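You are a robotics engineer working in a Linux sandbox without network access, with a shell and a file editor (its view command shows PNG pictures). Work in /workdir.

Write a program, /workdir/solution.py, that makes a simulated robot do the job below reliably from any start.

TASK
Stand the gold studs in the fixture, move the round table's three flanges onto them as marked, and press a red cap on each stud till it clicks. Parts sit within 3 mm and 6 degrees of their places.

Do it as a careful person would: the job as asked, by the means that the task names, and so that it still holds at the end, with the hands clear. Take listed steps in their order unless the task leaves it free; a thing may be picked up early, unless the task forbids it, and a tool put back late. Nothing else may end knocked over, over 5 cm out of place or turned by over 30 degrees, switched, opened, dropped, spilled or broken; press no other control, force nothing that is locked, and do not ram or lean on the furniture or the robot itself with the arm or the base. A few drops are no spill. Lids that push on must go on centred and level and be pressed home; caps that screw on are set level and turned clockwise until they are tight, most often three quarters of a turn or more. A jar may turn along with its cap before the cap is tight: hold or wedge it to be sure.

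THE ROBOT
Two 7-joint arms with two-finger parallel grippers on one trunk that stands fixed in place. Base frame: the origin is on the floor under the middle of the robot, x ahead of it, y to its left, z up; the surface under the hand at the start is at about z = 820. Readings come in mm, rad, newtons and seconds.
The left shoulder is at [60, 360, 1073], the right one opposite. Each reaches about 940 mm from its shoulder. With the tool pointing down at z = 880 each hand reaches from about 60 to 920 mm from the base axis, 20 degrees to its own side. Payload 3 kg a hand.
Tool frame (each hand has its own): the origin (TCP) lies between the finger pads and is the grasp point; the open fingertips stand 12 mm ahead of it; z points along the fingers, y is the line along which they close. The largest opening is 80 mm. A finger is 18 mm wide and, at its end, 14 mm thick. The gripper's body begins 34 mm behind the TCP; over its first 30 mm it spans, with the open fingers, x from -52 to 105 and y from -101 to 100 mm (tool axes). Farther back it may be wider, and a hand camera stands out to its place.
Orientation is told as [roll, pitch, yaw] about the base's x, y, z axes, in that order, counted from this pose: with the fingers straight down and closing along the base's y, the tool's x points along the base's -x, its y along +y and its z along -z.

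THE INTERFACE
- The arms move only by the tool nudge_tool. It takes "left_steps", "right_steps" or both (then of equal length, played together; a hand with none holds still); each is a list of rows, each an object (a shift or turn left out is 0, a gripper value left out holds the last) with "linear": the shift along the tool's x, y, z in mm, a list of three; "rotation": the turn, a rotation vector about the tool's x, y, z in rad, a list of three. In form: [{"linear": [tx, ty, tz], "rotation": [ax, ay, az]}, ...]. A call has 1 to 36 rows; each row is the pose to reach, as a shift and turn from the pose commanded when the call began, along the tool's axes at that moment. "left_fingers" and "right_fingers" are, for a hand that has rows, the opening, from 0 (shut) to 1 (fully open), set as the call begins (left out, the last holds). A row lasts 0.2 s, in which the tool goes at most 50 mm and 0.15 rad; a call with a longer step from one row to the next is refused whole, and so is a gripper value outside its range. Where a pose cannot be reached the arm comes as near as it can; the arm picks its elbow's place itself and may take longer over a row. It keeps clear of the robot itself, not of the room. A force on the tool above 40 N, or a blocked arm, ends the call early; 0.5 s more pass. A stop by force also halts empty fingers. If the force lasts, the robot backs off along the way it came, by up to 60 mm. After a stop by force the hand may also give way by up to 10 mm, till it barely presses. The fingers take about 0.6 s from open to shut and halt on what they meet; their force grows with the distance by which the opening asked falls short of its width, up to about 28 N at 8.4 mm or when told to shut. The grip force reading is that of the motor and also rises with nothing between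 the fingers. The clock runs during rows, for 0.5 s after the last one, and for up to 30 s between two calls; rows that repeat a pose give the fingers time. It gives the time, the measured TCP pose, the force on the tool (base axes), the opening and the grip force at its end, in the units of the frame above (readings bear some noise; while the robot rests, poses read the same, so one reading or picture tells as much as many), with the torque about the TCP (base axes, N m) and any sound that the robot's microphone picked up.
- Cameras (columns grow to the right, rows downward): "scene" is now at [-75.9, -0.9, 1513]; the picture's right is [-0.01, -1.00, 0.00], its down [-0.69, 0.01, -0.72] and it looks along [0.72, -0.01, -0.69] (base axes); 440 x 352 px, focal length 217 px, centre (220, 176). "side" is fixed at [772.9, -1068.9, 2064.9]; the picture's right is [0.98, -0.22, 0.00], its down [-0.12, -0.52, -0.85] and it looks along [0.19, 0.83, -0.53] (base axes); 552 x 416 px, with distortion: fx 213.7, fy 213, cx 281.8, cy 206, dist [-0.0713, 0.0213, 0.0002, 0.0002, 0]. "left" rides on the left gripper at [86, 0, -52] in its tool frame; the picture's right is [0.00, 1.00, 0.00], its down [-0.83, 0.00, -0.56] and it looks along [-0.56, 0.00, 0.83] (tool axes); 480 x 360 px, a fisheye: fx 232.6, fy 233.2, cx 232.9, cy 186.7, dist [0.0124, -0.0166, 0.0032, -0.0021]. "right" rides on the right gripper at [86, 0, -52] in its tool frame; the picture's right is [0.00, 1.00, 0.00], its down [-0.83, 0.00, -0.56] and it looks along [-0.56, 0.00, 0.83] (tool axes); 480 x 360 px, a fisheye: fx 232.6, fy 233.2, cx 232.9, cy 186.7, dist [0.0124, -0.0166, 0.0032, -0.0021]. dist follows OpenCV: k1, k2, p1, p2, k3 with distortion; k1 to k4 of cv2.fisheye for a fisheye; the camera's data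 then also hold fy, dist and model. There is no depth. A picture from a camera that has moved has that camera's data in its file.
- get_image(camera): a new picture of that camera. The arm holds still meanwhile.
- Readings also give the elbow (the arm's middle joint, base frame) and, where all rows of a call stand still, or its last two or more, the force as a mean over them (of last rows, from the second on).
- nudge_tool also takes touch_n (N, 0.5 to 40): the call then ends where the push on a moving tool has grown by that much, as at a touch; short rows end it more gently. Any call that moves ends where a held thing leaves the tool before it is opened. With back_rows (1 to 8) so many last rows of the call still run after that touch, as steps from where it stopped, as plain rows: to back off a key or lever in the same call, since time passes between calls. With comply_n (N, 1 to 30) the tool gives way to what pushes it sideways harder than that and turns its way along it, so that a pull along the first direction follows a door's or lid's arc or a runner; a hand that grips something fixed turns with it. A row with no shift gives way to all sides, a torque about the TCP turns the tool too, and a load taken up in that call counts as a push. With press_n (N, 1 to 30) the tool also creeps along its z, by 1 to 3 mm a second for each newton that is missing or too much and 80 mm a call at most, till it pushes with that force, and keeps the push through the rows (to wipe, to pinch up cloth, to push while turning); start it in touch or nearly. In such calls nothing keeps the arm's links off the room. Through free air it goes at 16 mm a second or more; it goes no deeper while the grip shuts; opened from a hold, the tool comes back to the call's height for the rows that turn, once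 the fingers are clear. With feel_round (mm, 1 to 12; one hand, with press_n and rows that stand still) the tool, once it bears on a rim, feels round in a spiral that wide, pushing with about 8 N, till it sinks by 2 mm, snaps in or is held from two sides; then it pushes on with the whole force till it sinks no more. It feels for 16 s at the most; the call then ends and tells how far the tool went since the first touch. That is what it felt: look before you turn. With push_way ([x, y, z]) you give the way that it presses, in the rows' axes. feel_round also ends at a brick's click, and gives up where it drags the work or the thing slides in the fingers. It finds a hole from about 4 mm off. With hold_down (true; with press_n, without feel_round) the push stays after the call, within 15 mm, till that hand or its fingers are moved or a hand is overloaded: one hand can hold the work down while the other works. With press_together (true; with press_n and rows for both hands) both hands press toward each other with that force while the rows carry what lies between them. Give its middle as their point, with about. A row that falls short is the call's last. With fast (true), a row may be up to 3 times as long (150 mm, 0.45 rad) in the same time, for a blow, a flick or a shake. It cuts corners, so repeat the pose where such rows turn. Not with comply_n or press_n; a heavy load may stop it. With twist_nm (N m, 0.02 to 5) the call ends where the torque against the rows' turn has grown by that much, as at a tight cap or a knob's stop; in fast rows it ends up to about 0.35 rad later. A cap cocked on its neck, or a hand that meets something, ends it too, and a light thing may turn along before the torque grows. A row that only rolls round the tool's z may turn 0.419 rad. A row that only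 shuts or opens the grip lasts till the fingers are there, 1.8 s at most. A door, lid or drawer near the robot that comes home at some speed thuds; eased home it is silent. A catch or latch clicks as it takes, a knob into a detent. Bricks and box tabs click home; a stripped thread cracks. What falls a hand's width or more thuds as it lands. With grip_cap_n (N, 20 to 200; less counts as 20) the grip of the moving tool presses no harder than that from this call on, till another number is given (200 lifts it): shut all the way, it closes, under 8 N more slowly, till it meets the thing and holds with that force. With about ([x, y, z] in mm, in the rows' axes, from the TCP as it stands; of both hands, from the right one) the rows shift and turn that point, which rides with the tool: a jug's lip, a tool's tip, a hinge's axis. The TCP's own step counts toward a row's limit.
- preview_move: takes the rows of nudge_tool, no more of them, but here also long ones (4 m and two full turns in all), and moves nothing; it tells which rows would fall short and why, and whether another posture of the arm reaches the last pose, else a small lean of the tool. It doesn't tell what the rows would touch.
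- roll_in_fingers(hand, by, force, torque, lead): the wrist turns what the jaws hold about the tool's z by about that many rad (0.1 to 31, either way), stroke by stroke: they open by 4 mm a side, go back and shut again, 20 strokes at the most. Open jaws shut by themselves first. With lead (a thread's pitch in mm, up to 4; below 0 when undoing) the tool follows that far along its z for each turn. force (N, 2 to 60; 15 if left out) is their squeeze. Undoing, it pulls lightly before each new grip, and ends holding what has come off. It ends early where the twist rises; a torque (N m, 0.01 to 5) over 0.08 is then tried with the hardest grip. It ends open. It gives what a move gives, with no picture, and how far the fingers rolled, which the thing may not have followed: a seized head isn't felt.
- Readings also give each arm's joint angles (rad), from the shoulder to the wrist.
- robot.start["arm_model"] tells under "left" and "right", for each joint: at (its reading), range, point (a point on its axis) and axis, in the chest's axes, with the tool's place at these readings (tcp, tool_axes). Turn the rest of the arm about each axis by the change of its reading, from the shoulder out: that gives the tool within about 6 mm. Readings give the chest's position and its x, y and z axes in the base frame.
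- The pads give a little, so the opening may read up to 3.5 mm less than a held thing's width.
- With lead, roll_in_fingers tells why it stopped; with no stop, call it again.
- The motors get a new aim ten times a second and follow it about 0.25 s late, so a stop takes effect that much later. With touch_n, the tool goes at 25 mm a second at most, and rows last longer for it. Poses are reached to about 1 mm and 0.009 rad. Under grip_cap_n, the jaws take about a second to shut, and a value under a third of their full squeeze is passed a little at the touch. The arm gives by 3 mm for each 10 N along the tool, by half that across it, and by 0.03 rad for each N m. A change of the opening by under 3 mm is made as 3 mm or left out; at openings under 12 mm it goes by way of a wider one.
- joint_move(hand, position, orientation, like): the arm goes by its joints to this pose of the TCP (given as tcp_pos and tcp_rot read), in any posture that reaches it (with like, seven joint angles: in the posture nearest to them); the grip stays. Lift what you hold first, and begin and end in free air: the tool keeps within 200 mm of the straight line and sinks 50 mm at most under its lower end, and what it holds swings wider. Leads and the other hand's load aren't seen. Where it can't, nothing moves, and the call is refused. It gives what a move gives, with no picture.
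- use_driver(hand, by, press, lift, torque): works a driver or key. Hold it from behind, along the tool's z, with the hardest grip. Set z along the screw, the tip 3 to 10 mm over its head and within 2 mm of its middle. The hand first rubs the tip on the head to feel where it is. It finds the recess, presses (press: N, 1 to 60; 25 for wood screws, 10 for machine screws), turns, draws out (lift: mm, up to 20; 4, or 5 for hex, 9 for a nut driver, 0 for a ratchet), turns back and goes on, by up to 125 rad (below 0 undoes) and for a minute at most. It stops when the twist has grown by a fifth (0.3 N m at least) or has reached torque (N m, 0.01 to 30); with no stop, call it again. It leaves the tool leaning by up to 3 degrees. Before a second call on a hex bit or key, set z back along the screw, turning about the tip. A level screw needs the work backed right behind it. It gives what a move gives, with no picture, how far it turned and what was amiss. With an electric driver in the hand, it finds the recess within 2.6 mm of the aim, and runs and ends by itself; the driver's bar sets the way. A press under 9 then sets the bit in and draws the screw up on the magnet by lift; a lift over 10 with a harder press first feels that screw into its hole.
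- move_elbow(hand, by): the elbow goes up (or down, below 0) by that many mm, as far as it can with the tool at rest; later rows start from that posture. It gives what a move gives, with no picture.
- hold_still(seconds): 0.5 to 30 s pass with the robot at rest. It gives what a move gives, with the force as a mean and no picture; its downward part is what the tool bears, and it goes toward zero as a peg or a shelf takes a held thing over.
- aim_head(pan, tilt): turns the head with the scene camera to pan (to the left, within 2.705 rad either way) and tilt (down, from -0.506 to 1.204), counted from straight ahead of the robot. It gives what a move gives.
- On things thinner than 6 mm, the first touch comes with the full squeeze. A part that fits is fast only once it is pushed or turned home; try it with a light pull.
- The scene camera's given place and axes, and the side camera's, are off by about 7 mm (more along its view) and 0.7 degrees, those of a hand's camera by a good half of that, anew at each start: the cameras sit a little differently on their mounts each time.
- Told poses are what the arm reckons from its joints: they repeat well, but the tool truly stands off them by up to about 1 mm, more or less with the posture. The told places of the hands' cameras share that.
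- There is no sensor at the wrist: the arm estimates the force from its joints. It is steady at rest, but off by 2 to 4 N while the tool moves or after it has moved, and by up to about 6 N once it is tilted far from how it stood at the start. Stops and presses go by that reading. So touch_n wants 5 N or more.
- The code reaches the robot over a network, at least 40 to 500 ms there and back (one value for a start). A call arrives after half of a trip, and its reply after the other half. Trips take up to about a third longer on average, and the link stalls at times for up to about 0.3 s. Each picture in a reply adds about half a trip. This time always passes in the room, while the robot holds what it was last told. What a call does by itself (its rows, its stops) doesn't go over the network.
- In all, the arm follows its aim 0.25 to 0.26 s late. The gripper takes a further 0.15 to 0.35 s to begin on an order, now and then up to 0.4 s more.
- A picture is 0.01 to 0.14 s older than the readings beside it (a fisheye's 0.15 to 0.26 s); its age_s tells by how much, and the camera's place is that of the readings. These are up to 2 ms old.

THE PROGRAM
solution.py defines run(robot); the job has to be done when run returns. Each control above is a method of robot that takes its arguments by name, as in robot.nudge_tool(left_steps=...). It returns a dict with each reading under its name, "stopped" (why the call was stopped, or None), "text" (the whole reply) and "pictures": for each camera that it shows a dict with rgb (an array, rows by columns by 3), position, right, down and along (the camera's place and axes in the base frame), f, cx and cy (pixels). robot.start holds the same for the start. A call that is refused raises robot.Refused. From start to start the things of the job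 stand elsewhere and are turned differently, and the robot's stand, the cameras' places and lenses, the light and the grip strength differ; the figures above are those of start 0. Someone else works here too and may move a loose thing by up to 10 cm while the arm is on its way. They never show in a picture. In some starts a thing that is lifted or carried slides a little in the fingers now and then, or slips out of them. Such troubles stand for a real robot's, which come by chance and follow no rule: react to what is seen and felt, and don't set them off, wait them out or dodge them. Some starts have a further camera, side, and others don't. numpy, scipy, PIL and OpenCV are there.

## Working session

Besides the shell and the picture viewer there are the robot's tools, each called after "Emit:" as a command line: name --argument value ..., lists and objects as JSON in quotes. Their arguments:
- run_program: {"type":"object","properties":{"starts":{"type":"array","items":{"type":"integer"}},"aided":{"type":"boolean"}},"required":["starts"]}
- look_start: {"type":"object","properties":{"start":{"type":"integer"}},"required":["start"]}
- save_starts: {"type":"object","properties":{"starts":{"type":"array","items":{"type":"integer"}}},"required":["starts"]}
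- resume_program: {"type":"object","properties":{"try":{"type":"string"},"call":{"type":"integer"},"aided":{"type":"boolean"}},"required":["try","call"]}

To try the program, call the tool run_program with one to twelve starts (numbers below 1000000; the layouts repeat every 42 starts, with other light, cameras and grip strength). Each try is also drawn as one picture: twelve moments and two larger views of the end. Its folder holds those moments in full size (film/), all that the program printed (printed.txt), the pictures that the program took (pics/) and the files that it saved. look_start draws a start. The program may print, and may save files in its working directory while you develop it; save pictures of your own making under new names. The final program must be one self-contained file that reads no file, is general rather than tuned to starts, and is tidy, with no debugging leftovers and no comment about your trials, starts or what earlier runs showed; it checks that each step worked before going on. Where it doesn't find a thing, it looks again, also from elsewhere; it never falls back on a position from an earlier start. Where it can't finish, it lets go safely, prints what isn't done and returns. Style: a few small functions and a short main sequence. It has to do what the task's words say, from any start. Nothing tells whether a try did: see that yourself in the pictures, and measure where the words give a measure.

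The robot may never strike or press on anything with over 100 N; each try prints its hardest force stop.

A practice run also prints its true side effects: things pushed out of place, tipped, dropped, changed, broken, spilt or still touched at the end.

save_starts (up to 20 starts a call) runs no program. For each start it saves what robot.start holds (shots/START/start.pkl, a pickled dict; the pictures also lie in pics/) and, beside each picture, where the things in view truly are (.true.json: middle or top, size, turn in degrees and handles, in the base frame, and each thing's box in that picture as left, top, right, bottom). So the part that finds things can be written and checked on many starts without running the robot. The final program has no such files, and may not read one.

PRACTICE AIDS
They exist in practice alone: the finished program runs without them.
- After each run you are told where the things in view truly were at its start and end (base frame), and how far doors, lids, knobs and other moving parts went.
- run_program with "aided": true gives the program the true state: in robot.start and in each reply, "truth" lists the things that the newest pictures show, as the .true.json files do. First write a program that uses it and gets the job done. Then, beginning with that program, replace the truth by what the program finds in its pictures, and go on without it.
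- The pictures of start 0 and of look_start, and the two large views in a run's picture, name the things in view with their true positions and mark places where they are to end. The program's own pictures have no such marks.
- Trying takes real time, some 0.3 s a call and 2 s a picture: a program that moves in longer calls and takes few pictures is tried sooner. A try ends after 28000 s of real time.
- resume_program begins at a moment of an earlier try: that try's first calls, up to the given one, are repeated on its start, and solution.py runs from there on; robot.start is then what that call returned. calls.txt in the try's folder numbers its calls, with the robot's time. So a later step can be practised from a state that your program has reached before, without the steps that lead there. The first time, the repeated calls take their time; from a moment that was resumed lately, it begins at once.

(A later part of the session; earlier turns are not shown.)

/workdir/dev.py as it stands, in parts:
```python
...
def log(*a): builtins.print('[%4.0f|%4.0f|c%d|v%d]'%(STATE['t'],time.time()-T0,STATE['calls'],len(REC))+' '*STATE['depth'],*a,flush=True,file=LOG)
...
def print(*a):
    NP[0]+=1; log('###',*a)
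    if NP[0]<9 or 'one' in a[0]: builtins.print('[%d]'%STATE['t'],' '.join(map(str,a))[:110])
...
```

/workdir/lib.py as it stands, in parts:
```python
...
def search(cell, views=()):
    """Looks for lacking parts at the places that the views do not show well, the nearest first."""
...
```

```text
truly, at the start (base frame, mm): gold stud middle [478.0, -269.0, 838.0], turned -83.0 degrees; gold stud middle [450.0, -348.0, 838.0], turned 13.0 degrees; gold stud middle [582.0, 99.0, 841.0], turned 80.0 degrees; gold stud middle [618.0, 134.0, 838.0], turned -144.0 degrees; gold stud middle [600.0, -223.0, 838.0], turned 159.0 degrees; gold stud middle [457.0, 12.0, 838.0], turned 34.0 degrees; brass flange middle [767.0, 144.0, 894.0], turned -155.0 degrees; copper flange middle [715.0, 417.0, 894.0], turned 162.0 degrees; blue flange middle [620.0, 263.0, 894.0], turned -80.0 degrees; red thread cap middle [625.0, 21.0, 827.0], turned 80.0 degrees; red thread cap middle [577.0, 169.0, 827.0], turned 14.0 degrees; red thread cap middle [499.0, -207.0, 835.0], turned 162.0 degrees; red thread cap middle [441.0, 71.0, 827.0], turned 87.0 degrees; red thread cap middle [565.0, -318.0, 827.0], turned 150.0 degrees; round table index button middle [531.0, -9.0, 865.0], slid to -0.0 (shut 0.0, open 4.0); stud middle [599.0, -139.0, 841.0], turned 88.0 degrees
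truly, at the end (base frame, mm): gold stud middle [475.0, 379.0, 851.0], turned -101.0 degrees; gold stud middle [476.0, 346.0, 851.0], turned -162.0 degrees; gold stud middle [475.0, 221.0, 851.0], turned 147.0 degrees; gold stud middle [476.0, 129.0, 851.0], turned -56.0 degrees; gold stud middle [476.0, 471.0, 851.0], turned -109.0 degrees; gold stud middle [475.0, 254.0, 851.0], turned -5.0 degrees; brass flange middle [475.0, 426.0, 839.0], turned 90.0 degrees; copper flange middle [511.0, 313.0, 834.0], turned 62.0 degrees; blue flange middle [476.0, 175.0, 839.0], turned 90.0 degrees; red thread cap middle [286.0, -204.0, 832.0], turned 76.0 degrees; red thread cap middle [404.0, -132.0, 832.0], turned -16.0 degrees; red thread cap middle [287.0, -158.0, 832.0], turned 42.0 degrees; red thread cap middle [332.0, 18.0, 832.0], turned 13.0 degrees; red thread cap middle [286.0, -93.0, 832.0], turned -13.0 degrees; red thread cap middle [287.0, -49.0, 832.0], turned 15.0 degrees; zinc-plated flange middle [551.0, 622.0, 839.0], turned 171.0 degrees
truly, parts that move: round table index button slides from 0 (shut) to 4 (open) mm: -0 at the start, -0 to -0 on the way, -0 at the end; round table power switch turns from 0 (shut) to 90 (open) degrees: 0 at the start, 0 to 0 on the way, 0 at the end; small round table turns from 0 (shut) to 360 (open) degrees: -0 at the start, -0 to -0 on the way, -0 at the end; gauge plunger slides from 0 (shut) to 70 (open) mm: 0 at the start, 0 to 0 on the way, 0 at the end; scale power button slides from 0 (shut) to 4 (open) mm: -0 at the start, -0 to -0 on the way, -0 at the end; first press button slides from 0 (shut) to 4 (open) mm: -0 at the start, -0 to -0 on the way, -0 at the end; scale pan slides from 0 (shut) to 8 (open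) mm: -0 at the start, -0 to -0 on the way, -0 at the end; arbor press ram slides from 0 (shut) to 42 (open) mm: 0 at the start, 0 to 0 on the way, 0 at the end
[1333] Setback: a cap has slipped out
[2063] Setback: a copper has slipped out
[2208] Setback: a copper has slipped out
[2319] Setback: a blue has slipped out
[2335] Setback: a copper is not where it was
[2364] Setback: a copper has slipped out
[2477] Setback: a copper is out of reach
[2489] Setback: a copper is out of reach
[2860] Not done: 1 copper flange not in place, 6 cap not in place

start 105: the program ran to its end; ended at 1860 s after 1062 calls; force stops 0; side effects: none; picture: runs/032_start105/film.png
truly, at the start (base frame, mm): gold stud middle [657.0, -268.0, 838.0], turned 92.0 degrees; gold stud middle [683.0, 193.0, 838.0], turned 104.0 degrees; gold stud middle [589.0, 99.0, 838.0], turned 20.0 degrees; gold stud middle [617.0, -271.0, 838.0], turned -174.0 degrees; gold stud middle [534.0, 11.0, 838.0], turned 109.0 degrees; brass flange middle [869.0, 165.0, 894.0], turned 147.0 degrees; copper flange middle [847.0, 354.0, 893.0], turned 1.0 degrees; blue flange middle [692.0, 227.0, 894.0], turned 54.0 degrees; red thread cap middle [737.0, 8.0, 827.0], turned -115.0 degrees; red thread cap middle [582.0, -207.0, 835.0], turned -102.0 degrees; red thread cap middle [691.0, -225.0, 827.0], turned 95.0 degrees; red thread cap middle [561.0, -326.0, 827.0], turned -40.0 degrees; red thread cap middle [636.0, -89.0, 827.0], turned -35.0 degrees; red thread cap middle [532.0, 61.0, 827.0], turned -172.0 degrees; small round table middle [815.0, 275.0, 882.0], turned to 0.0 degrees (shut 0.0, open 360.0); round table power switch middle [631.0, 52.0, 872.0], turned to 0.0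 degrees (shut 0.0, open 90.0)
truly, at the end (base frame, mm): gold stud middle [575.0, 379.0, 851.0], turned 122.0 degrees; gold stud middle [575.0, 220.0, 851.0], turned -174.0 degrees; gold stud middle [576.0, 253.0, 851.0], turned 79.0 degrees; gold stud middle [575.0, 128.0, 851.0], turned 129.0 degrees; gold stud middle [575.0, 345.0, 851.0], turned 108.0 degrees; brass flange middle [574.0, 426.0, 839.0], turned -90.0 degrees; copper flange middle [576.0, 300.0, 839.0], turned -90.0 degrees; blue flange middle [575.0, 175.0, 839.0], turned -90.0 degrees; red thread cap middle [575.0, 128.0, 860.0], turned -166.0 degrees; red thread cap middle [575.0, 379.0, 860.0], turned -16.0 degrees; red thread cap middle [575.0, 345.0, 860.0], turned -6.0 degrees; red thread cap middle [576.0, 253.0, 860.0], turned -15.0 degrees; red thread cap middle [575.0, 220.0, 860.0], turned 26.0 degrees; zinc-plated flange middle [602.0, 625.0, 839.0], turned 174.0 degrees; blackened flange middle [602.0, 625.0, 833.0], turned 84.0 degrees; green tray middle [603.0, 625.0, 840.0], turned -95.0 degrees
truly, parts that move: small round table turns from 0 (shut) to 360 (open) degrees: 0 at the start, 0 to 0 on the way, 0 at the end; round table power switch turns from 0 (shut) to 90 (open) degrees: 0 at the start, 0 to 0 on the way, 0 at the end; round table index button slides from 0 (shut) to 4 (open) mm: -0 at the start, -0 to -0 on the way, -0 at the end; scale power button slides from 0 (shut) to 4 (open) mm: -0 at the start, -0 to -0 on the way, -0 at the end; gauge plunger slides from 0 (shut) to 70 (open) mm: 0 at the start, 0 to 0 on the way, 0 at the end; first press button slides from 0 (shut) to 4 (open) mm: -0 at the start, -0 to -0 on the way, -0 at the end; scale tare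 button slides from 0 (shut) to 4 (open) mm: -0 at the start, -0 to -0 on the way, -0 at the end; scale pan slides from 0 (shut) to 8 (open) mm: -0 at the start, -0 to -0 on the way, -0 at the end
[1351] Setback: a brass has slipped out
[1557] Setback: the hand met something on its way to a copper
[1859] Done.

start 115: the program ran to its end; ended at 2764 s after 1891 calls; force stops 0; side effects: none; picture: runs/032_start115/film.png
truly, at the start (base frame, mm): gold stud middle [700.0, 1.0, 827.0], turned -58.0 degrees; gold stud middle [591.0, 124.0, 838.0], turned 0.0 degrees; gold stud middle [614.0, -211.0, 838.0], turned 84.0 degrees; gold stud middle [760.0, 203.0, 838.0], turned 156.0 degrees; gold stud middle [723.0, -260.0, 838.0], turned -163.0 degrees; gold stud middle [591.0, -264.0, 838.0], turned -125.0 degrees; brass flange middle [926.0, 230.0, 894.0], turned 50.0 degrees; copper flange middle [886.0, 447.0, 894.0], turned 81.0 degrees; blue flange middle [749.0, 371.0, 894.0], turned -100.0 degrees; red thread cap middle [780.0, 127.0, 827.0], turned 37.0 degrees; red thread cap middle [691.0, -85.0, 827.0], turned 14.0 degrees; red thread cap middle [740.0, -217.0, 827.0], turned -65.0 degrees; red thread cap middle [634.0, -39.0, 835.0], turned 85.0 degrees; red thread cap middle [715.0, 211.0, 827.0], turned -72.0 degrees; red thread cap middle [615.0, 52.0, 827.0], turned 61.0 degrees; round table index button middle [681.0, 41.0, 865.0], slid to -0.0 (shut 0.0, open 4.0)
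truly, at the end (base frame, mm): gold stud middle [436.0, 88.0, 838.0], turned -167.0 degrees; gold stud middle [434.0, 176.0, 838.0], turned 0.0 degrees; gold stud middle [614.0, -211.0, 838.0], turned 84.0 degrees; gold stud middle [760.0, 203.0, 838.0], turned 156.0 degrees; gold stud middle [436.0, -109.0, 838.0], turned -163.0 degrees; gold stud middle [435.0, -154.0, 838.0], turned -85.0 degrees; brass flange middle [926.0, 230.0, 894.0], turned 50.0 degrees; copper flange middle [886.0, 447.0, 894.0], turned 81.0 degrees; blue flange middle [749.0, 371.0, 894.0], turned -100.0 degrees; red thread cap middle [851.0, 117.0, 827.0], turned 156.0 degrees; red thread cap middle [434.0, 132.0, 832.0], turned -104.0 degrees; red thread cap middle [435.0, -20.0, 832.0], turned 46.0 degrees; red thread cap middle [436.0, -65.0, 832.0], turned 3.0 degrees; red thread cap middle [435.0, 549.0, 832.0], turned -47.0 degrees; red thread cap middle [437.0, 42.0, 832.0], turned -18.0 degrees; bare studded flange middle [685.0, -615.0, 837.0], turned -98.0 degrees
truly, parts that move: round table index button slides from 0 (shut) to 4 (open) mm: -0 at the start, -0 to -0 on the way, -0 at the end; round table power switch turns from 0 (shut) to 90 (open) degrees: 0 at the start, 0 to 0 on the way, 0 at the end; small round table turns from 0 (shut) to 360 (open) degrees: 0 at the start, 0 to 0 on the way, 0 at the end; gauge plunger slides from 0 (shut) to 70 (open) mm: 0 at the start, 0 to 0 on the way, 0 at the end; scale power button slides from 0 (shut) to 4 (open) mm: -0 at the start, -0 to -0 on the way, -0 at the end; scale pan slides from 0 (shut) to 8 (open) mm: -0 at the start, -0 to -0 on the way, -0 at the end; scale tare button slides from 0 (shut) to 4 (open) mm: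 -0 at the start, -0 to -0 on the way, -0 at the end; upper bench drawer slides from 0 (shut) to 360 (open) mm: 0 at the start, 0 to 0 on the way, 0 at the end
[180] Setback: the fingers missed a cap
[206] Setback: a cap is not where it was
[314] Setback: a cap has slipped out
[725] Setback: a cap has slipped out
[933] Setback: not all parts were found (cap)
[1178] Setback: not all parts were found (cap)
[1406] Setback: not all parts were found (cap)
[1657] Setback: not all parts were found (cap)
[2763] Not done: 1 brass flange not in place, 1 copper flange not in place, 1 blue flange not in place, 6 stud not in

start 101: the program ran to its end; ended at 3659 s after 2386 calls; force stops 2, the hardest at 40 N; side effects: none; picture: runs/032_start101/film.png
truly, at the start (base frame, mm): gold stud middle [564.0, -101.0, 841.0], turned -57.0 degrees; gold stud middle [485.0, -3.0, 838.0], turned -66.0 degrees; gold stud middle [604.0, -97.0, 838.0], turned -127.0 degrees; gold stud middle [518.0, -56.0, 838.0], turned -42.0 degrees; gold stud middle [671.0, 10.0, 827.0], turned 16.0 degrees; gold stud middle [480.0, 57.0, 838.0], turned 167.0 degrees; brass flange middle [773.0, 113.0, 893.0], turned -97.0 degrees; copper flange middle [725.0, 325.0, 891.0], turned 176.0 degrees; blue flange middle [644.0, 286.0, 894.0], turned -84.0 degrees; red thread cap middle [648.0, 83.0, 827.0], turned 153.0 degrees; red thread cap middle [630.0, -348.0, 827.0], turned -102.0 degrees; red thread cap middle [521.0, -142.0, 835.0], turned 5.0 degrees; red thread cap middle [588.0, -313.0, 827.0], turned -56.0 degrees; red thread cap middle [499.0, -313.0, 827.0], turned 76.0 degrees; red thread cap middle [604.0, -262.0, 827.0], turned -153.0 degrees; stud middle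 [649.0, -189.0, 841.0], turned 88.0 degrees
truly, at the end (base frame, mm): gold stud middle [525.0, 172.0, 851.0], turned -71.0 degrees; gold stud middle [525.0, 296.0, 851.0], turned -128.0 degrees; gold stud middle [525.0, 422.0, 851.0], turned -13.0 degrees; gold stud middle [525.0, 204.0, 851.0], turned 105.0 degrees; gold stud middle [525.0, 79.0, 851.0], turned 135.0 degrees; brass flange middle [594.0, 324.0, 856.0], turned -125.0 degrees; copper flange middle [429.0, -167.0, 823.0], turned 152.0 degrees; blue flange middle [524.0, 126.0, 839.0], turned -89.0 degrees; red thread cap middle [338.0, -232.0, 832.0], turned 14.0 degrees; red thread cap middle [338.0, 33.0, 832.0], turned 15.0 degrees; red thread cap middle [337.0, -144.0, 832.0], turned 110.0 degrees; red thread cap middle [337.0, -56.0, 832.0], turned -20.0 degrees; red thread cap middle [336.0, -10.0, 832.0], turned 75.0 degrees; red thread cap middle [337.0, -100.0, 832.0], turned -15.0 degrees; zinc-plated flange middle [564.0, 594.0, 839.0], turned -174.0 degrees; blackened flange middle [564.0, 594.0, 833.0], turned 96.0 degrees
truly, parts that move: small round table turns from 0 (shut) to 360 (open) degrees: -0 at the start, -0 to -0 on the way, -0 at the end; round table power switch turns from 0 (shut) to 90 (open) degrees: 0 at the start, 0 to 0 on the way, 0 at the end; round table index button slides from 0 (shut) to 4 (open) mm: -0 at the start, -0 to -0 on the way, -0 at the end; gauge plunger slides from 0 (shut) to 70 (open) mm: 0 at the start, 0 to 0 on the way, 0 at the end; scale tare button slides from 0 (shut) to 4 (open) mm: -0 at the start, -0 to -0 on the way, -0 at the end; scale power button slides from 0 (shut) to 4 (open) mm: -0 at the start, -0 to -0 on the way, -0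 at the end; first press button slides from 0 (shut) to 4 (open) mm: -0 at the start, -0 to -0 on the way, -0 at the end; arbor press ram slides from 0 (shut) to 42 (open) mm: 0 at the start, 0 to 0 on the way, 0 at the end
[1311] Setback: a stud has slipped out
[1444] Setback: a stud has slipped out
[1605] Setback: a blue has slipped out
[1686] Setback: the fingers missed a copper
[1714] Setback: the fingers missed a copper
[1834] Setback: a brass has slipped out
[2073] Setback: not all parts were found (brass)
[2341] Setback: not all parts were found (brass)
[3654] Not done: time limit
[3658] Not done: 1 brass flange not in place, 1 copper flange not in place, 6 cap not in place

start 108: the program ran to its end; ended at 1609 s after 1103 calls; force stops 0; side effects: studded flange was pushed out of place; picture: runs/032_start108/film.png
truly, at the start (base frame, mm): gold stud middle [632.0, 157.0, 838.0], turned 2.0 degrees; gold stud middle [672.0, 8.0, 827.0], turned 151.0 degrees; gold stud middle [603.0, -336.0, 838.0], turned -75.0 degrees; gold stud middle [561.0, -313.0, 838.0], turned -3.0 degrees; gold stud middle [485.0, -394.0, 838.0], turned 25.0 degrees; gold stud middle [552.0, -262.0, 843.0], turned -90.0 degrees; brass flange middle [803.0, 90.0, 894.0], turned 0.0 degrees; copper flange middle [828.0, 335.0, 893.0], turned 50.0 degrees; blue flange middle [654.0, 260.0, 894.0], turned -172.0 degrees; red thread cap middle [501.0, -39.0, 827.0], turned 102.0 degrees; red thread cap middle [538.0, -359.0, 827.0], turned -57.0 degrees; red thread cap middle [539.0, -101.0, 834.0], turned 104.0 degrees; red thread cap middle [646.0, -286.0, 827.0], turned 21.0 degrees; red thread cap middle [500.0, 16.0, 827.0], turned -77.0 degrees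; red thread cap middle [468.0, -118.0, 827.0], turned 4.0 degrees; small round table middle [765.0, 225.0, 882.0], turned to 0.0 degrees (shut 0.0, open 360.0)
truly, at the end (base frame, mm): gold stud middle [380.0, -188.0, 838.0], turned 158.0 degrees; gold stud middle [336.0, -187.0, 838.0], turned -8.0 degrees; gold stud middle [334.0, -55.0, 838.0], turned -75.0 degrees; gold stud middle [336.0, -100.0, 838.0], turned 47.0 degrees; gold stud middle [335.0, -11.0, 838.0], turned 66.0 degrees; gold stud middle [552.0, -262.0, 843.0], turned -90.0 degrees; brass flange middle [803.0, 90.0, 894.0], turned 0.0 degrees; copper flange middle [828.0, 335.0, 893.0], turned 50.0 degrees; blue flange middle [654.0, 260.0, 894.0], turned -172.0 degrees; red thread cap middle [381.0, -57.0, 832.0], turned -45.0 degrees; red thread cap middle [337.0, 33.0, 832.0], turned 18.0 degrees; red thread cap middle [381.0, 75.0, 832.0], turned -12.0 degrees; red thread cap middle [337.0, -143.0, 832.0], turned -16.0 degrees; red thread cap middle [337.0, 77.0, 832.0], turned 14.0 degrees; red thread cap middle [381.0, 13.0, 832.0], turned -102.0 degrees; bare studded flange middle [533.0, -520.0, 837.0], turned -97.0 degrees
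truly, parts that move: small round table turns from 0 (shut) to 360 (open) degrees: 0 at the start, 0 to 0 on the way, 0 at the end; round table power switch turns from 0 (shut) to 90 (open) degrees: 0 at the start, 0 to 0 on the way, 0 at the end; round table index button slides from 0 (shut) to 4 (open) mm: -0 at the start, -0 to -0 on the way, -0 at the end; arbor press ram slides from 0 (shut) to 42 (open) mm: 0 at the start, 0 to 0 on the way, 0 at the end; gauge plunger slides from 0 (shut) to 70 (open) mm: 0 at the start, 0 to 0 on the way, 0 at the end; scale pan slides from 0 (shut) to 8 (open) mm: -0 at the start, -0 to -0 on the way, -0 at the end; first press button slides from 0 (shut) to 4 (open) mm: -0 at the start, -0 to -0 on the way, -0 at the end
[256] Setback: a stud has slipped out
[511] Setback: the hand met something on its way to a cap
[881] Setback: a rake has slipped out
[1043] Setback: a rake has slipped out
[1079] Setback: a rake has slipped out
[1108] Setback: a rake is not where it was
[1144] Setback: the spare flange was not found
[1188] Setback: the spare flange was not found
[1609] Not done: 1 brass flange not in place, 1 copper flange not in place, 1 blue flange not in place, 6 stud not in

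start 100: the program ran to its end; ended at 776 s after 481 calls; force stops 0; side effects: studded flange was pushed out of place; picture: runs/032_start100/film.png
truly, at the start (base frame, mm): gold stud middle [581.0, -8.0, 838.0], turned -24.0 degrees; gold stud middle [652.0, -154.0, 843.0], turned -90.0 degrees; gold stud middle [695.0, -275.0, 838.0], turned 80.0 degrees; gold stud middle [736.0, 148.0, 838.0], turned -164.0 degrees; gold stud middle [672.0, -363.0, 838.0], turned -106.0 degrees; brass flange middle [785.0, 90.0, 893.0], turned -35.0 degrees; copper flange middle [853.0, 309.0, 893.0], turned -63.0 degrees; blue flange middle [737.0, 225.0, 891.0], turned -90.0 degrees; red thread cap middle [645.0, -321.0, 827.0], turned -160.0 degrees; red thread cap middle [537.0, 110.0, 827.0], turned 156.0 degrees; red thread cap middle [590.0, -316.0, 827.0], turned 62.0 degrees; red thread cap middle [694.0, -174.0, 827.0], turned 51.0 degrees; red thread cap middle [730.0, -356.0, 827.0], turned -76.0 degrees; round table index button middle [681.0, -59.0, 865.0], slid to -0.0 (shut 0.0, open 4.0); round table power switch middle [681.0, 2.0, 872.0], turned to 0.0 degrees (shut 0.0, open 90.0); stud middle [749.0, -189.0, 841.0], turned 88.0 degrees
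truly, at the end (base frame, mm): gold stud middle [434.0, 121.0, 838.0], turned -24.0 degrees; gold stud middle [652.0, -154.0, 843.0], turned -90.0 degrees; gold stud middle [433.0, 78.0, 838.0], turned 79.0 degrees; gold stud middle [437.0, -232.0, 838.0], turned -64.0 degrees; gold stud middle [434.0, -143.0, 838.0], turned -105.0 degrees; gold stud middle [435.0, 165.0, 838.0], turned -94.0 degrees; brass flange middle [785.0, 90.0, 893.0], turned -35.0 degrees; copper flange middle [853.0, 309.0, 893.0], turned -63.0 degrees; blue flange middle [737.0, 225.0, 891.0], turned -90.0 degrees; red thread cap middle [437.0, -54.0, 832.0], turned 13.0 degrees; red thread cap middle [436.0, 35.0, 832.0], turned 140.0 degrees; red thread cap middle [435.0, -98.0, 832.0], turned 105.0 degrees; red thread cap middle [437.0, -186.0, 832.0], turned 59.0 degrees; red thread cap middle [435.0, -10.0, 832.0], turned 105.0 degrees; zinc-plated flange middle [690.0, 592.0, 839.0], turned 179.0 degrees; blackened flange middle [690.0, 592.0, 833.0], turned 89.0 degrees
truly, parts that move: round table index button slides from 0 (shut) to 4 (open) mm: -0 at the start, -0 to -0 on the way, -0 at the end; round table power switch turns from 0 (shut) to 90 (open) degrees: 0 at the start, 0 to 0 on the way, 0 at the end; small round table turns from 0 (shut) to 360 (open) degrees: 0 at the start, 0 to 0 on the way, 0 at the end; scale power button slides from 0 (shut) to 4 (open) mm: -0 at the start, -0 to -0 on the way, -0 at the end; upper bench drawer slides from 0 (shut) to 360 (open) mm: 0 at the start, 0 to 0 on the way, 0 at the end; scale tare button slides from 0 (shut) to 4 (open) mm: -0 at the start, -0 to -0 on the way, -0 at the end; scale pan slides from 0 (shut) to 8 (open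) mm: -0 at the start, -0 to -0 on the way, -0 at the end; first press button slides from 0 (shut) to 4 (open) mm: -0 at the start, -0 to -0 on the way, -0 at the end
[640] Setback: a cap is out of reach
[655] Setback: a cap is out of reach
[671] Setback: a cap is out of reach
[686] Setback: a cap is out of reach
[700] Setback: a cap is out of reach
[715] Setback: a cap is out of reach
[738] Setback: a cap is out of reach
[751] Setback: a cap is out of reach
[775] Not done: 1 brass flange not in place, 1 copper flange not in place, 1 blue flange not in place, 6 stud not in

start 99: the program ran to its end; ended at 1414 s after 928 calls; force stops 1, the hardest at 40 N; side effects: none; picture: runs/032_start99/film.png
truly, at the start (base frame, mm): gold stud middle [627.0, -152.0, 838.0], turned 105.0 degrees; gold stud middle [774.0, -23.0, 838.0], turned 175.0 degrees; gold stud middle [682.0, -269.0, 838.0], turned 85.0 degrees; gold stud middle [630.0, -499.0, 838.0], turned 40.0 degrees; gold stud middle [720.0, -357.0, 838.0], turned 93.0 degrees; gold stud middle [625.0, -68.0, 838.0], turned 146.0 degrees; brass flange middle [882.0, 34.0, 893.0], turned -104.0 degrees; copper flange middle [886.0, 273.0, 894.0], turned 175.0 degrees; blue flange middle [737.0, 125.0, 891.0], turned -90.0 degrees; red thread cap middle [593.0, -449.0, 827.0], turned -122.0 degrees; red thread cap middle [650.0, -254.0, 834.0], turned 77.0 degrees; red thread cap middle [673.0, -443.0, 827.0], turned -43.0 degrees; red thread cap middle [654.0, -330.0, 834.0], turned -149.0 degrees; red thread cap middle [590.0, -203.0, 831.0], turned 77.0 degrees; red thread cap middle [578.0, -374.0, 827.0], turned -149.0 degrees; round table power switch middle [681.0, -98.0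, 872.0], turned to 0.0 degrees (shut 0.0, open 90.0)
truly, at the end (base frame, mm): gold stud middle [626.0, 104.0, 851.0], turned 165.0 degrees; gold stud middle [626.0, -21.0, 851.0], turned -19.0 degrees; gold stud middle [626.0, 196.0, 851.0], turned 84.0 degrees; gold stud middle [626.0, 229.0, 851.0], turned 122.0 degrees; brass flange middle [625.0, 276.0, 839.0], turned -90.0 degrees; copper flange middle [625.0, 151.0, 839.0], turned -90.0 degrees; blue flange middle [625.0, 25.0, 839.0], turned -90.0 degrees; red thread cap middle [626.0, 321.0, 860.0], turned 75.0 degrees; red thread cap middle [626.0, 71.0, 860.0], turned -44.0 degrees; red thread cap middle [626.0, 229.0, 860.0], turned 176.0 degrees; red thread cap middle [626.0, 104.0, 860.0], turned 74.0 degrees; red thread cap middle [626.0, -21.0, 860.0], turned -76.0 degrees; red thread cap middle [626.0, 196.0, 860.0], turned -104.0 degrees; zinc-plated flange middle [727.0, 491.0, 839.0], turned 174.0 degrees; blackened flange middle [727.0, 491.0, 833.0], turned 84.0 degrees; green tray middle [727.0, 491.0, 840.0], turned -96.0 degrees
truly, parts that move: round table power switch turns from 0 (shut) to 90 (open) degrees: 0 at the start, 0 to 0 on the way, 0 at the end; small round table turns from 0 (shut) to 360 (open) degrees: 0 at the start, 0 to 0 on the way, 0 at the end; round table index button slides from 0 (shut) to 4 (open) mm: -0 at the start, -0 to -0 on the way, -0 at the end; gauge plunger slides from 0 (shut) to 70 (open) mm: 0 at the start, 0 to 0 on the way, 0 at the end; scale pan slides from 0 (shut) to 8 (open) mm: -0 at the start, -0 to -0 on the way, -0 at the end; arbor press ram slides from 0 (shut) to 42 (open) mm: 0 at the start, 0 to 0 on the way, 0 at the end;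 scale power button slides from 0 (shut) to 4 (open) mm: -0 at the start, -0 to -0 on the way, -0 at the end; first press button slides from 0 (shut) to 4 (open) mm: -0 at the start, -0 to -0 on the way, -0 at the end
[208] Setback: a cap is not where it was
[1413] Done.

start 125: the program ran to its end; ended at 1687 s after 1051 calls; force stops 0; side effects: none; picture: runs/032_start125/film.png
truly, at the start (base frame, mm): gold stud middle [723.0, -42.0, 838.0], turned -170.0 degrees; gold stud middle [649.0, -298.0, 838.0], turned -6.0 degrees; gold stud middle [646.0, -256.0, 838.0], turned 120.0 degrees; gold stud middle [691.0, -226.0, 838.0], turned -36.0 degrees; gold stud middle [633.0, -207.0, 838.0], turned -58.0 degrees; brass flange middle [868.0, 154.0, 894.0], turned -128.0 degrees; copper flange middle [874.0, 384.0, 893.0], turned 88.0 degrees; blue flange middle [668.0, 246.0, 894.0], turned 88.0 degrees; red thread cap middle [670.0, 177.0, 827.0], turned 58.0 degrees; red thread cap middle [603.0, 124.0, 831.0], turned 180.0 degrees; red thread cap middle [535.0, 242.0, 831.0], turned -133.0 degrees; red thread cap middle [526.0, -136.0, 827.0], turned -174.0 degrees; red thread cap middle [559.0, -267.0, 827.0], turned -138.0 degrees; red thread cap middle [557.0, 74.0, 827.0], turned 15.0 degrees; round table index button middle [631.0, -9.0, 865.0], slid to -0.0 (shut 0.0, open 4.0); round table power switch middle [631.0, 52.0, 872.0], turned to 0.0 degrees (shut 0.0, open 90.0)
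truly, at the end (base frame, mm): gold stud middle [575.0, 220.0, 851.0], turned 132.0 degrees; gold stud middle [575.0, 378.0, 851.0], turned -37.0 degrees; gold stud middle [575.0, 345.0, 851.0], turned 57.0 degrees; gold stud middle [575.0, 253.0, 851.0], turned 24.0 degrees; brass flange middle [575.0, 425.0, 839.0], turned -91.0 degrees; copper flange middle [575.0, 300.0, 839.0], turned 89.0 degrees; blue flange middle [575.0, 175.0, 839.0], turned 91.0 degrees; red thread cap middle [575.0, 128.0, 860.0], turned 163.0 degrees; red thread cap middle [575.0, 220.0, 860.0], turned -76.0 degrees; red thread cap middle [575.0, 253.0, 860.0], turned -163.0 degrees; red thread cap middle [575.0, 378.0, 860.0], turned -68.0 degrees; red thread cap middle [575.0, 345.0, 860.0], turned 16.0 degrees; zinc-plated flange middle [652.0, 648.0, 839.0], turned -177.0 degrees; blackened flange middle [652.0, 648.0, 833.0], turned 93.0 degrees; bare studded flange middle [636.0, -664.0, 837.0], turned -96.0 degrees; green tray middle [652.0, 648.0, 840.0], turned -87.0 degrees
truly, parts that move: round table index button slides from 0 (shut) to 4 (open) mm: -0 at the start, -0 to -0 on the way, -0 at the end; round table power switch turns from 0 (shut) to 90 (open) degrees: 0 at the start, 0 to 0 on the way, 0 at the end; small round table turns from 0 (shut) to 360 (open) degrees: -0 at the start, -0 to -0 on the way, -0 at the end; gauge plunger slides from 0 (shut) to 70 (open) mm: 0 at the start, 0 to 0 on the way, 0 at the end; first press button slides from 0 (shut) to 4 (open) mm: -0 at the start, -0 to -0 on the way, -0 at the end; reset button slides from 0 (shut) to 4 (open) mm: -0 at the start, -0 to -0 on the way, -0 at the end; jog button slides from 0 (shut) to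 4 (open) mm: -0 at the start, -0 to -0 on the way, -0 at the end; mode switch turns from 0 (shut) to 90 (open) degrees: -0 at the start, -0 to -0 on the way, -0 at the end
[1687] Done.

start 122: the program ran to its end; ended at 2566 s after 1868 calls; force stops 0; side effects: none; picture: runs/032_start122/film.png
truly, at the start (base frame, mm): gold stud middle [794.0, 236.0, 838.0], turned 78.0 degrees; gold stud middle [669.0, 72.0, 838.0], turned -56.0 degrees; gold stud middle [638.0, 29.0, 838.0], turned 122.0 degrees; gold stud middle [756.0, -273.0, 838.0], turned -32.0 degrees; gold stud middle [780.0, -232.0, 838.0], turned 63.0 degrees; gold stud middle [633.0, 146.0, 838.0], turned 159.0 degrees; brass flange middle [929.0, 185.0, 893.0], turned 175.0 degrees; copper flange middle [924.0, 412.0, 894.0], turned 83.0 degrees; blue flange middle [787.0, 325.0, 891.0], turned -90.0 degrees; red thread cap middle [748.0, -5.0, 827.0], turned 59.0 degrees; red thread cap middle [653.0, -264.0, 827.0], turned 160.0 degrees; red thread cap middle [777.0, -192.0, 827.0], turned 79.0 degrees; red thread cap middle [685.0, -213.0, 827.0], turned 56.0 degrees; red thread cap middle [642.0, -209.0, 827.0], turned 85.0 degrees; round table index button middle [731.0, 41.0, 865.0], slid to -0.0 (shut 0.0, open 4.0); stud middle [799.0, -89.0, 841.0], turned 88.0 degrees
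truly, at the end (base frame, mm): gold stud middle [794.0, 236.0, 838.0], turned 78.0 degrees; gold stud middle [484.0, 112.0, 838.0], turned -56.0 degrees; gold stud middle [484.0, 68.0, 838.0], turned 122.0 degrees; gold stud middle [484.0, -132.0, 838.0], turned -33.0 degrees; gold stud middle [485.0, -44.0, 838.0], turned 63.0 degrees; gold stud middle [484.0, 222.0, 838.0], turned 161.0 degrees; brass flange middle [929.0, 185.0, 893.0], turned 175.0 degrees; copper flange middle [924.0, 412.0, 894.0], turned 83.0 degrees; blue flange middle [787.0, 325.0, 891.0], turned -90.0 degrees; red thread cap middle [485.0, 329.0, 832.0], turned -75.0 degrees; red thread cap middle [896.0, 222.0, 827.0], turned 173.0 degrees; red thread cap middle [486.0, -173.0, 832.0], turned 74.0 degrees; red thread cap middle [487.0, 176.0, 832.0], turned 74.0 degrees; red thread cap middle [427.0, -54.0, 832.0], turned 71.0 degrees; red thread cap middle [487.0, 23.0, 832.0], turned 16.0 degrees; bare studded flange middle [735.0, -615.0, 837.0], turned -98.0 degrees
truly, parts that move: round table index button slides from 0 (shut) to 4 (open) mm: -0 at the start, -0 to -0 on the way, -0 at the end; round table power switch turns from 0 (shut) to 90 (open) degrees: 0 at the start, 0 to 0.9 on the way, 0.9 at the end; small round table turns from 0 (shut) to 360 (open) degrees: 0 at the start, 0 to 0 on the way, 0 at the end; upper bench drawer slides from 0 (shut) to 360 (open) mm: 0 at the start, 0 to 0 on the way, 0 at the end; gauge plunger slides from 0 (shut) to 70 (open) mm: 0 at the start, 0 to 0 on the way, 0 at the end; arbor press ram slides from 0 (shut) to 42 (open) mm: 0 at the start, 0 to 0 on the way, 0 at the end; scale pan slides from 0 (shut) to 8 (open) mm: -0 at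 the start, -0 to -0 on the way, -0 at the end; scale power button slides from 0 (shut) to 4 (open) mm: -0 at the start, -0 to -0 on the way, -0 at the end
[632] Setback: the fingers missed a cap
[885] Setback: not all parts were found (cap)
[1133] Setback: not all parts were found (cap)
[1360] Setback: not all parts were found (cap)
[1583] Setback: not all parts were found (cap)
[1775] Setback: the right hand did not get there (out of reach)
[2027] Setback: not all parts were found (cap)
[2308] Setback: not all parts were found (cap)
[2565] Not done: 1 brass flange not in place, 1 copper flange not in place, 1 blue flange not in place, 6 stud not in
```

```bash
cd /workdir; cat > t_sl.py <<'E'
import glob,re,sys
for d in sorted(sum((glob.glob(f'runs/{r}_start*') for r in sys.argv[1].split(',')),[])):
    L=open(d+'/log.txt').read().split('\n'); n=0; out=[]; last=None
    for i,l in enumerate(L):
        m=re.match(r'\[ *(\d+)\|.*?\] +grasp (\w+) (\w+)\[(.*?)\] \[(.*?)\] (\S+)',l)
        if m: n+=1; last=(int(m[1]),m[2][0],m[3],[float(x) for x in m[4].split()],[float(x) for x in m[5].split()],m[6],i); w=None
        if last and "fingers': 0.0" in l: w=re.search(r' w (\S+)',l)[1]; tg=int(re.match(r'\[ *(\d+)',l)[1])
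        if 'slipped out' in l:
            t=int(re.match(r'\[ *(\d+)',l)[1]); st=next((x for x in L[i:last[6]:-1] if 'left the tool' in x),'')
            pos=re.search(r'@ \[(.*?)\]',st); row=re.search(r'row (\d+)',st)
            ctx=[re.sub(r'.*?\] +','',x,1).split()[0] for x in L[last[6]+1:i] if re.search(r'\] +(set_aside|sweep|examine)',x)]
            out.append(f'  #{n} t{t} +{t-tg}s {last[1]} {last[2]} pp{last[3][4]:.0f} hp{last[4][4]:.0f} w{w} from({last[3][0]:.0f},{last[3][1]:.0f}) at({" ".join(x.split(".")[0] for x in pos[1].split()) if pos else ""}) row{row[1] if row else ""} {",".join(ctx)} {"thud" if "thud" in st else ""}')
    print(d[5:],'L',int(d.split('start')[1])%42,'grasps',n); print('\n'.join(out)) if out else 0
E
python t_sl.py 023,029,032
```

```text
Traceback (most recent call last):
  File "/workdir/t_sl.py", line 9, in <module>
    t=int(re.match(r'\[ *(\d+)',l)[1]); st=next((x for x in L[i:last[6]:-1] if 'left the tool' in x),'')
                                                                ~~~~^^^
TypeError: 'NoneType' object is not subscriptable
```

```bash
cd /workdir && sed -i 's/if .slipped out. in l:/if last and "slipped out" in l:/' t_sl.py && python t_sl.py 029,032
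```

```text
029_start12 L 12 grasps 0
029_start14 L 14 grasps 0
029_start30 L 30 grasps 0
029_start40 L 40 grasps 0
032_start100 L 16 grasps 0
032_start101 L 17 grasps 0
032_start105 L 21 grasps 0
032_start108 L 24 grasps 0
032_start114 L 30 grasps 0
032_start115 L 31 grasps 0
032_start122 L 38 grasps 0
032_start124 L 40 grasps 0
032_start125 L 41 grasps 0
032_start96 L 12 grasps 0
032_start98 L 14 grasps 0
032_start99 L 15 grasps 0
```

```bash
cd /workdir && grep -m2 " grasp " runs/032_start98/log.txt; sed -i 's/\\\] +grasp/\\] *grasp/; s/(\\w+) (\\w+)\\\[(.\*?)\\\] \\\[/(\\w+) (\\w+)\\[(.*?)\\] +\\[/' t_sl.py; grep -n "re.match(r'\\\\\[ \*(\\\\d+)\\\\|" t_sl.py
```

```text
[ 112| 190|c74|v17]  grasp  right stud[-279.9 -555.4  838.5    0.     0. ] [ 536.  -480.3  847.5  -70.     0. ] 10.0 
[ 139| 232|c91|v19]  grasp  right stud[-107.2 -606.1  838.5    0.     0. ] [ 708.8 -530.9  847.5  -30.     0. ] 10.0 
5:        m=re.match(r'\[ *(\d+)\|.*?\] *grasp (\w+) (\w+)\[(.*?)\] +\[(.*?)\] (\S+)',l)
```

```bash
cd /workdir && sed -i 's/\*grasp (/*grasp +(/' t_sl.py && python t_sl.py 029,032
```

```text
029_start12 L 12 grasps 27
029_start14 L 14 grasps 30
029_start30 L 30 grasps 54
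  #16 t624 +5s r stud pp0 hp6 w9.0 from(-207,-61) at(-207 -62 894) row4 set_aside 
  #26 t1302 +4s r rake pp0 hp35 w9.0 from(-339,-235) at(-302 -121 917) row8  
  #30 t1623 +5s l rake pp0 hp0 w9.0 from(-343,-236) at(-340 -190 886) row4  
  #43 t2387 +4s l stud pp0 hp0 w9.0 from(-429,-60) at(-362 -57 888) row3  
  #46 t2511 +5s l stud pp0 hp0 w9.0 from(-428,50) at(-428 49 889) row4  
  #49 t2608 +3s l blue pp0 hp0 w16.8 from(-128,-0) at(-252 -107 934) row5 set_aside 
  #54 t2763 +6s l brass pp0 hp53 w38.8 from(-12,-99) at(-1 -61 932) row3 set_aside 
029_start40 L 40 grasps 48
032_start100 L 16 grasps 16
032_start101 L 17 grasps 55
  #37 t1311 +7s l stud pp0 hp0 w9.0 from(-201,-326) at(-238 167 937) row8  
  #42 t1444 +3s l stud pp0 hp0 w8.6 from(-385,-147) at(-306 -77 888) row5  
  #48 t1605 +5s l blue pp0 hp0 w16.6 from(-122,60) at(-321 -191 926) row11 set_aside 
  #55 t1834 +4s l brass pp0 hp0 w16.6 from(-340,-128) at(-272 131 902) row12  
032_start105 L 21 grasps 45
  #33 t1351 +2s l brass pp0 hp-24 w15.0 from(57,-111) at(38 -132 935) row4  
032_start108 L 24 grasps 31
  #6 t256 +7s r stud pp0 hp0 w8.9 from(-203,-538) at(-384 -280 886) row1 set_aside 
  #26 t881 +2s r rake pp0 hp0 w9.1 from(-180,-941) at(-186 -987 887) row4  
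  #30 t1043 +2s r rake pp0 hp0 w9.1 from(-335,-344) at(-316 -386 886) row4  
  #31 t1080 +6s r rake pp0 hp0 w9.1 from(-319,-349) at(-212 -847 920) row15  
032_start114 L 30 grasps 70
  #6 t315 +7s r cap pp-90 hp0 w23.8 from(-286,-449) at(-427 62 919) row18 set_aside 
  #8 t377 +4s r stud pp0 hp0 w8.8 from(-113,-486) at(-152 -445 933) row5 set_aside 
  #10 t441 +6s r cap pp-91 hp-30 w13.0 from(-221,-394) at(-374 -207 915) row17 set_aside 
  #20 t896 +4s r rake pp0 hp0 w9.0 from(-342,-215) at(-296 -150 944) row8  
  #37 t2234 +2s r stud pp0 hp30 w8.5 from(-103,-160) at(-125 -178 886) row4  
  #38 t2270 +6s r stud pp0 hp-12 w8.8 from(-111,-166) at(-402 123 928) row17 set_aside 
  #44 t2497 +4s l stud pp0 hp0 w9.0 from(-430,-105) at(-285 54 888) row7  
  #49 t2634 +4s l stud pp0 hp0 w9.0 from(-428,225) at(-404 191 920) row4  
  #57 t2889 +4s l brass pp0 hp53 w15.5 from(-12,-100) at(-167 -77 936) row5 set_aside 
  #63 t3114 +3s l brass pp0 hp0 w16.8 from(-385,-105) at(-388 -58 903) row4  
032_start115 L 31 grasps 19
  #6 t314 +5s l cap pp-90 hp-30 w12.9 from(-428,-286) at(-435 -200 925) row12 set_aside 
  #19 t726 +4s l cap pp-90 hp12 w24.4 from(-84,-198) at(-123 -180 923) row5 set_aside 
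032_start122 L 38 grasps 16
032_start124 L 40 grasps 23
  #20 t772 +40s r rake pp0 hp45 w8.9 from(-337,-281) at(-257 65 863) row5 sweep 
032_start125 L 41 grasps 44
032_start96 L 12 grasps 85
  #49 t1334 +7s r cap pp-90 hp12 w12.8 from(-340,-412) at(-337 -412 864) row4 set_aside 
  #68 t2064 +3s l copper pp0 hp0 w16.8 from(-0,142) at(8 167 942) row4  
  #72 t2208 +4s l copper pp0 hp0 w16.8 from(-340,-323) at(-314 -176 903) row8  
  #75 t2320 +11s l blue pp0 hp0 w16.4 from(-340,-476) at(-267 -99 887) row1 examine 
  #76 t2365 +6s l copper pp0 hp0 w16.8 from(-342,-355) at(-267 24 902) row18  
032_start98 L 14 grasps 16
  #8 t352 +14s l cap pp-90 hp-30 w13.3 from(-388,-258) at(-420 -191 840) row13 set_aside 
  #16 t629 +8s r rake pp0 hp0 w9.2 from(-180,-939) at(-372 -180 929) row12 set_aside 
032_start99 L 15 grasps 39/workdir/t_sl.py:11: DeprecationWarning: 'count' is passed as positional argument
  ctx=[re.sub(r'.*?\] +','',x,1).split()[0] for x in L[last[6]+1:i] if re.search(r'\] +(set_aside|sweep|examine)',x)]
```

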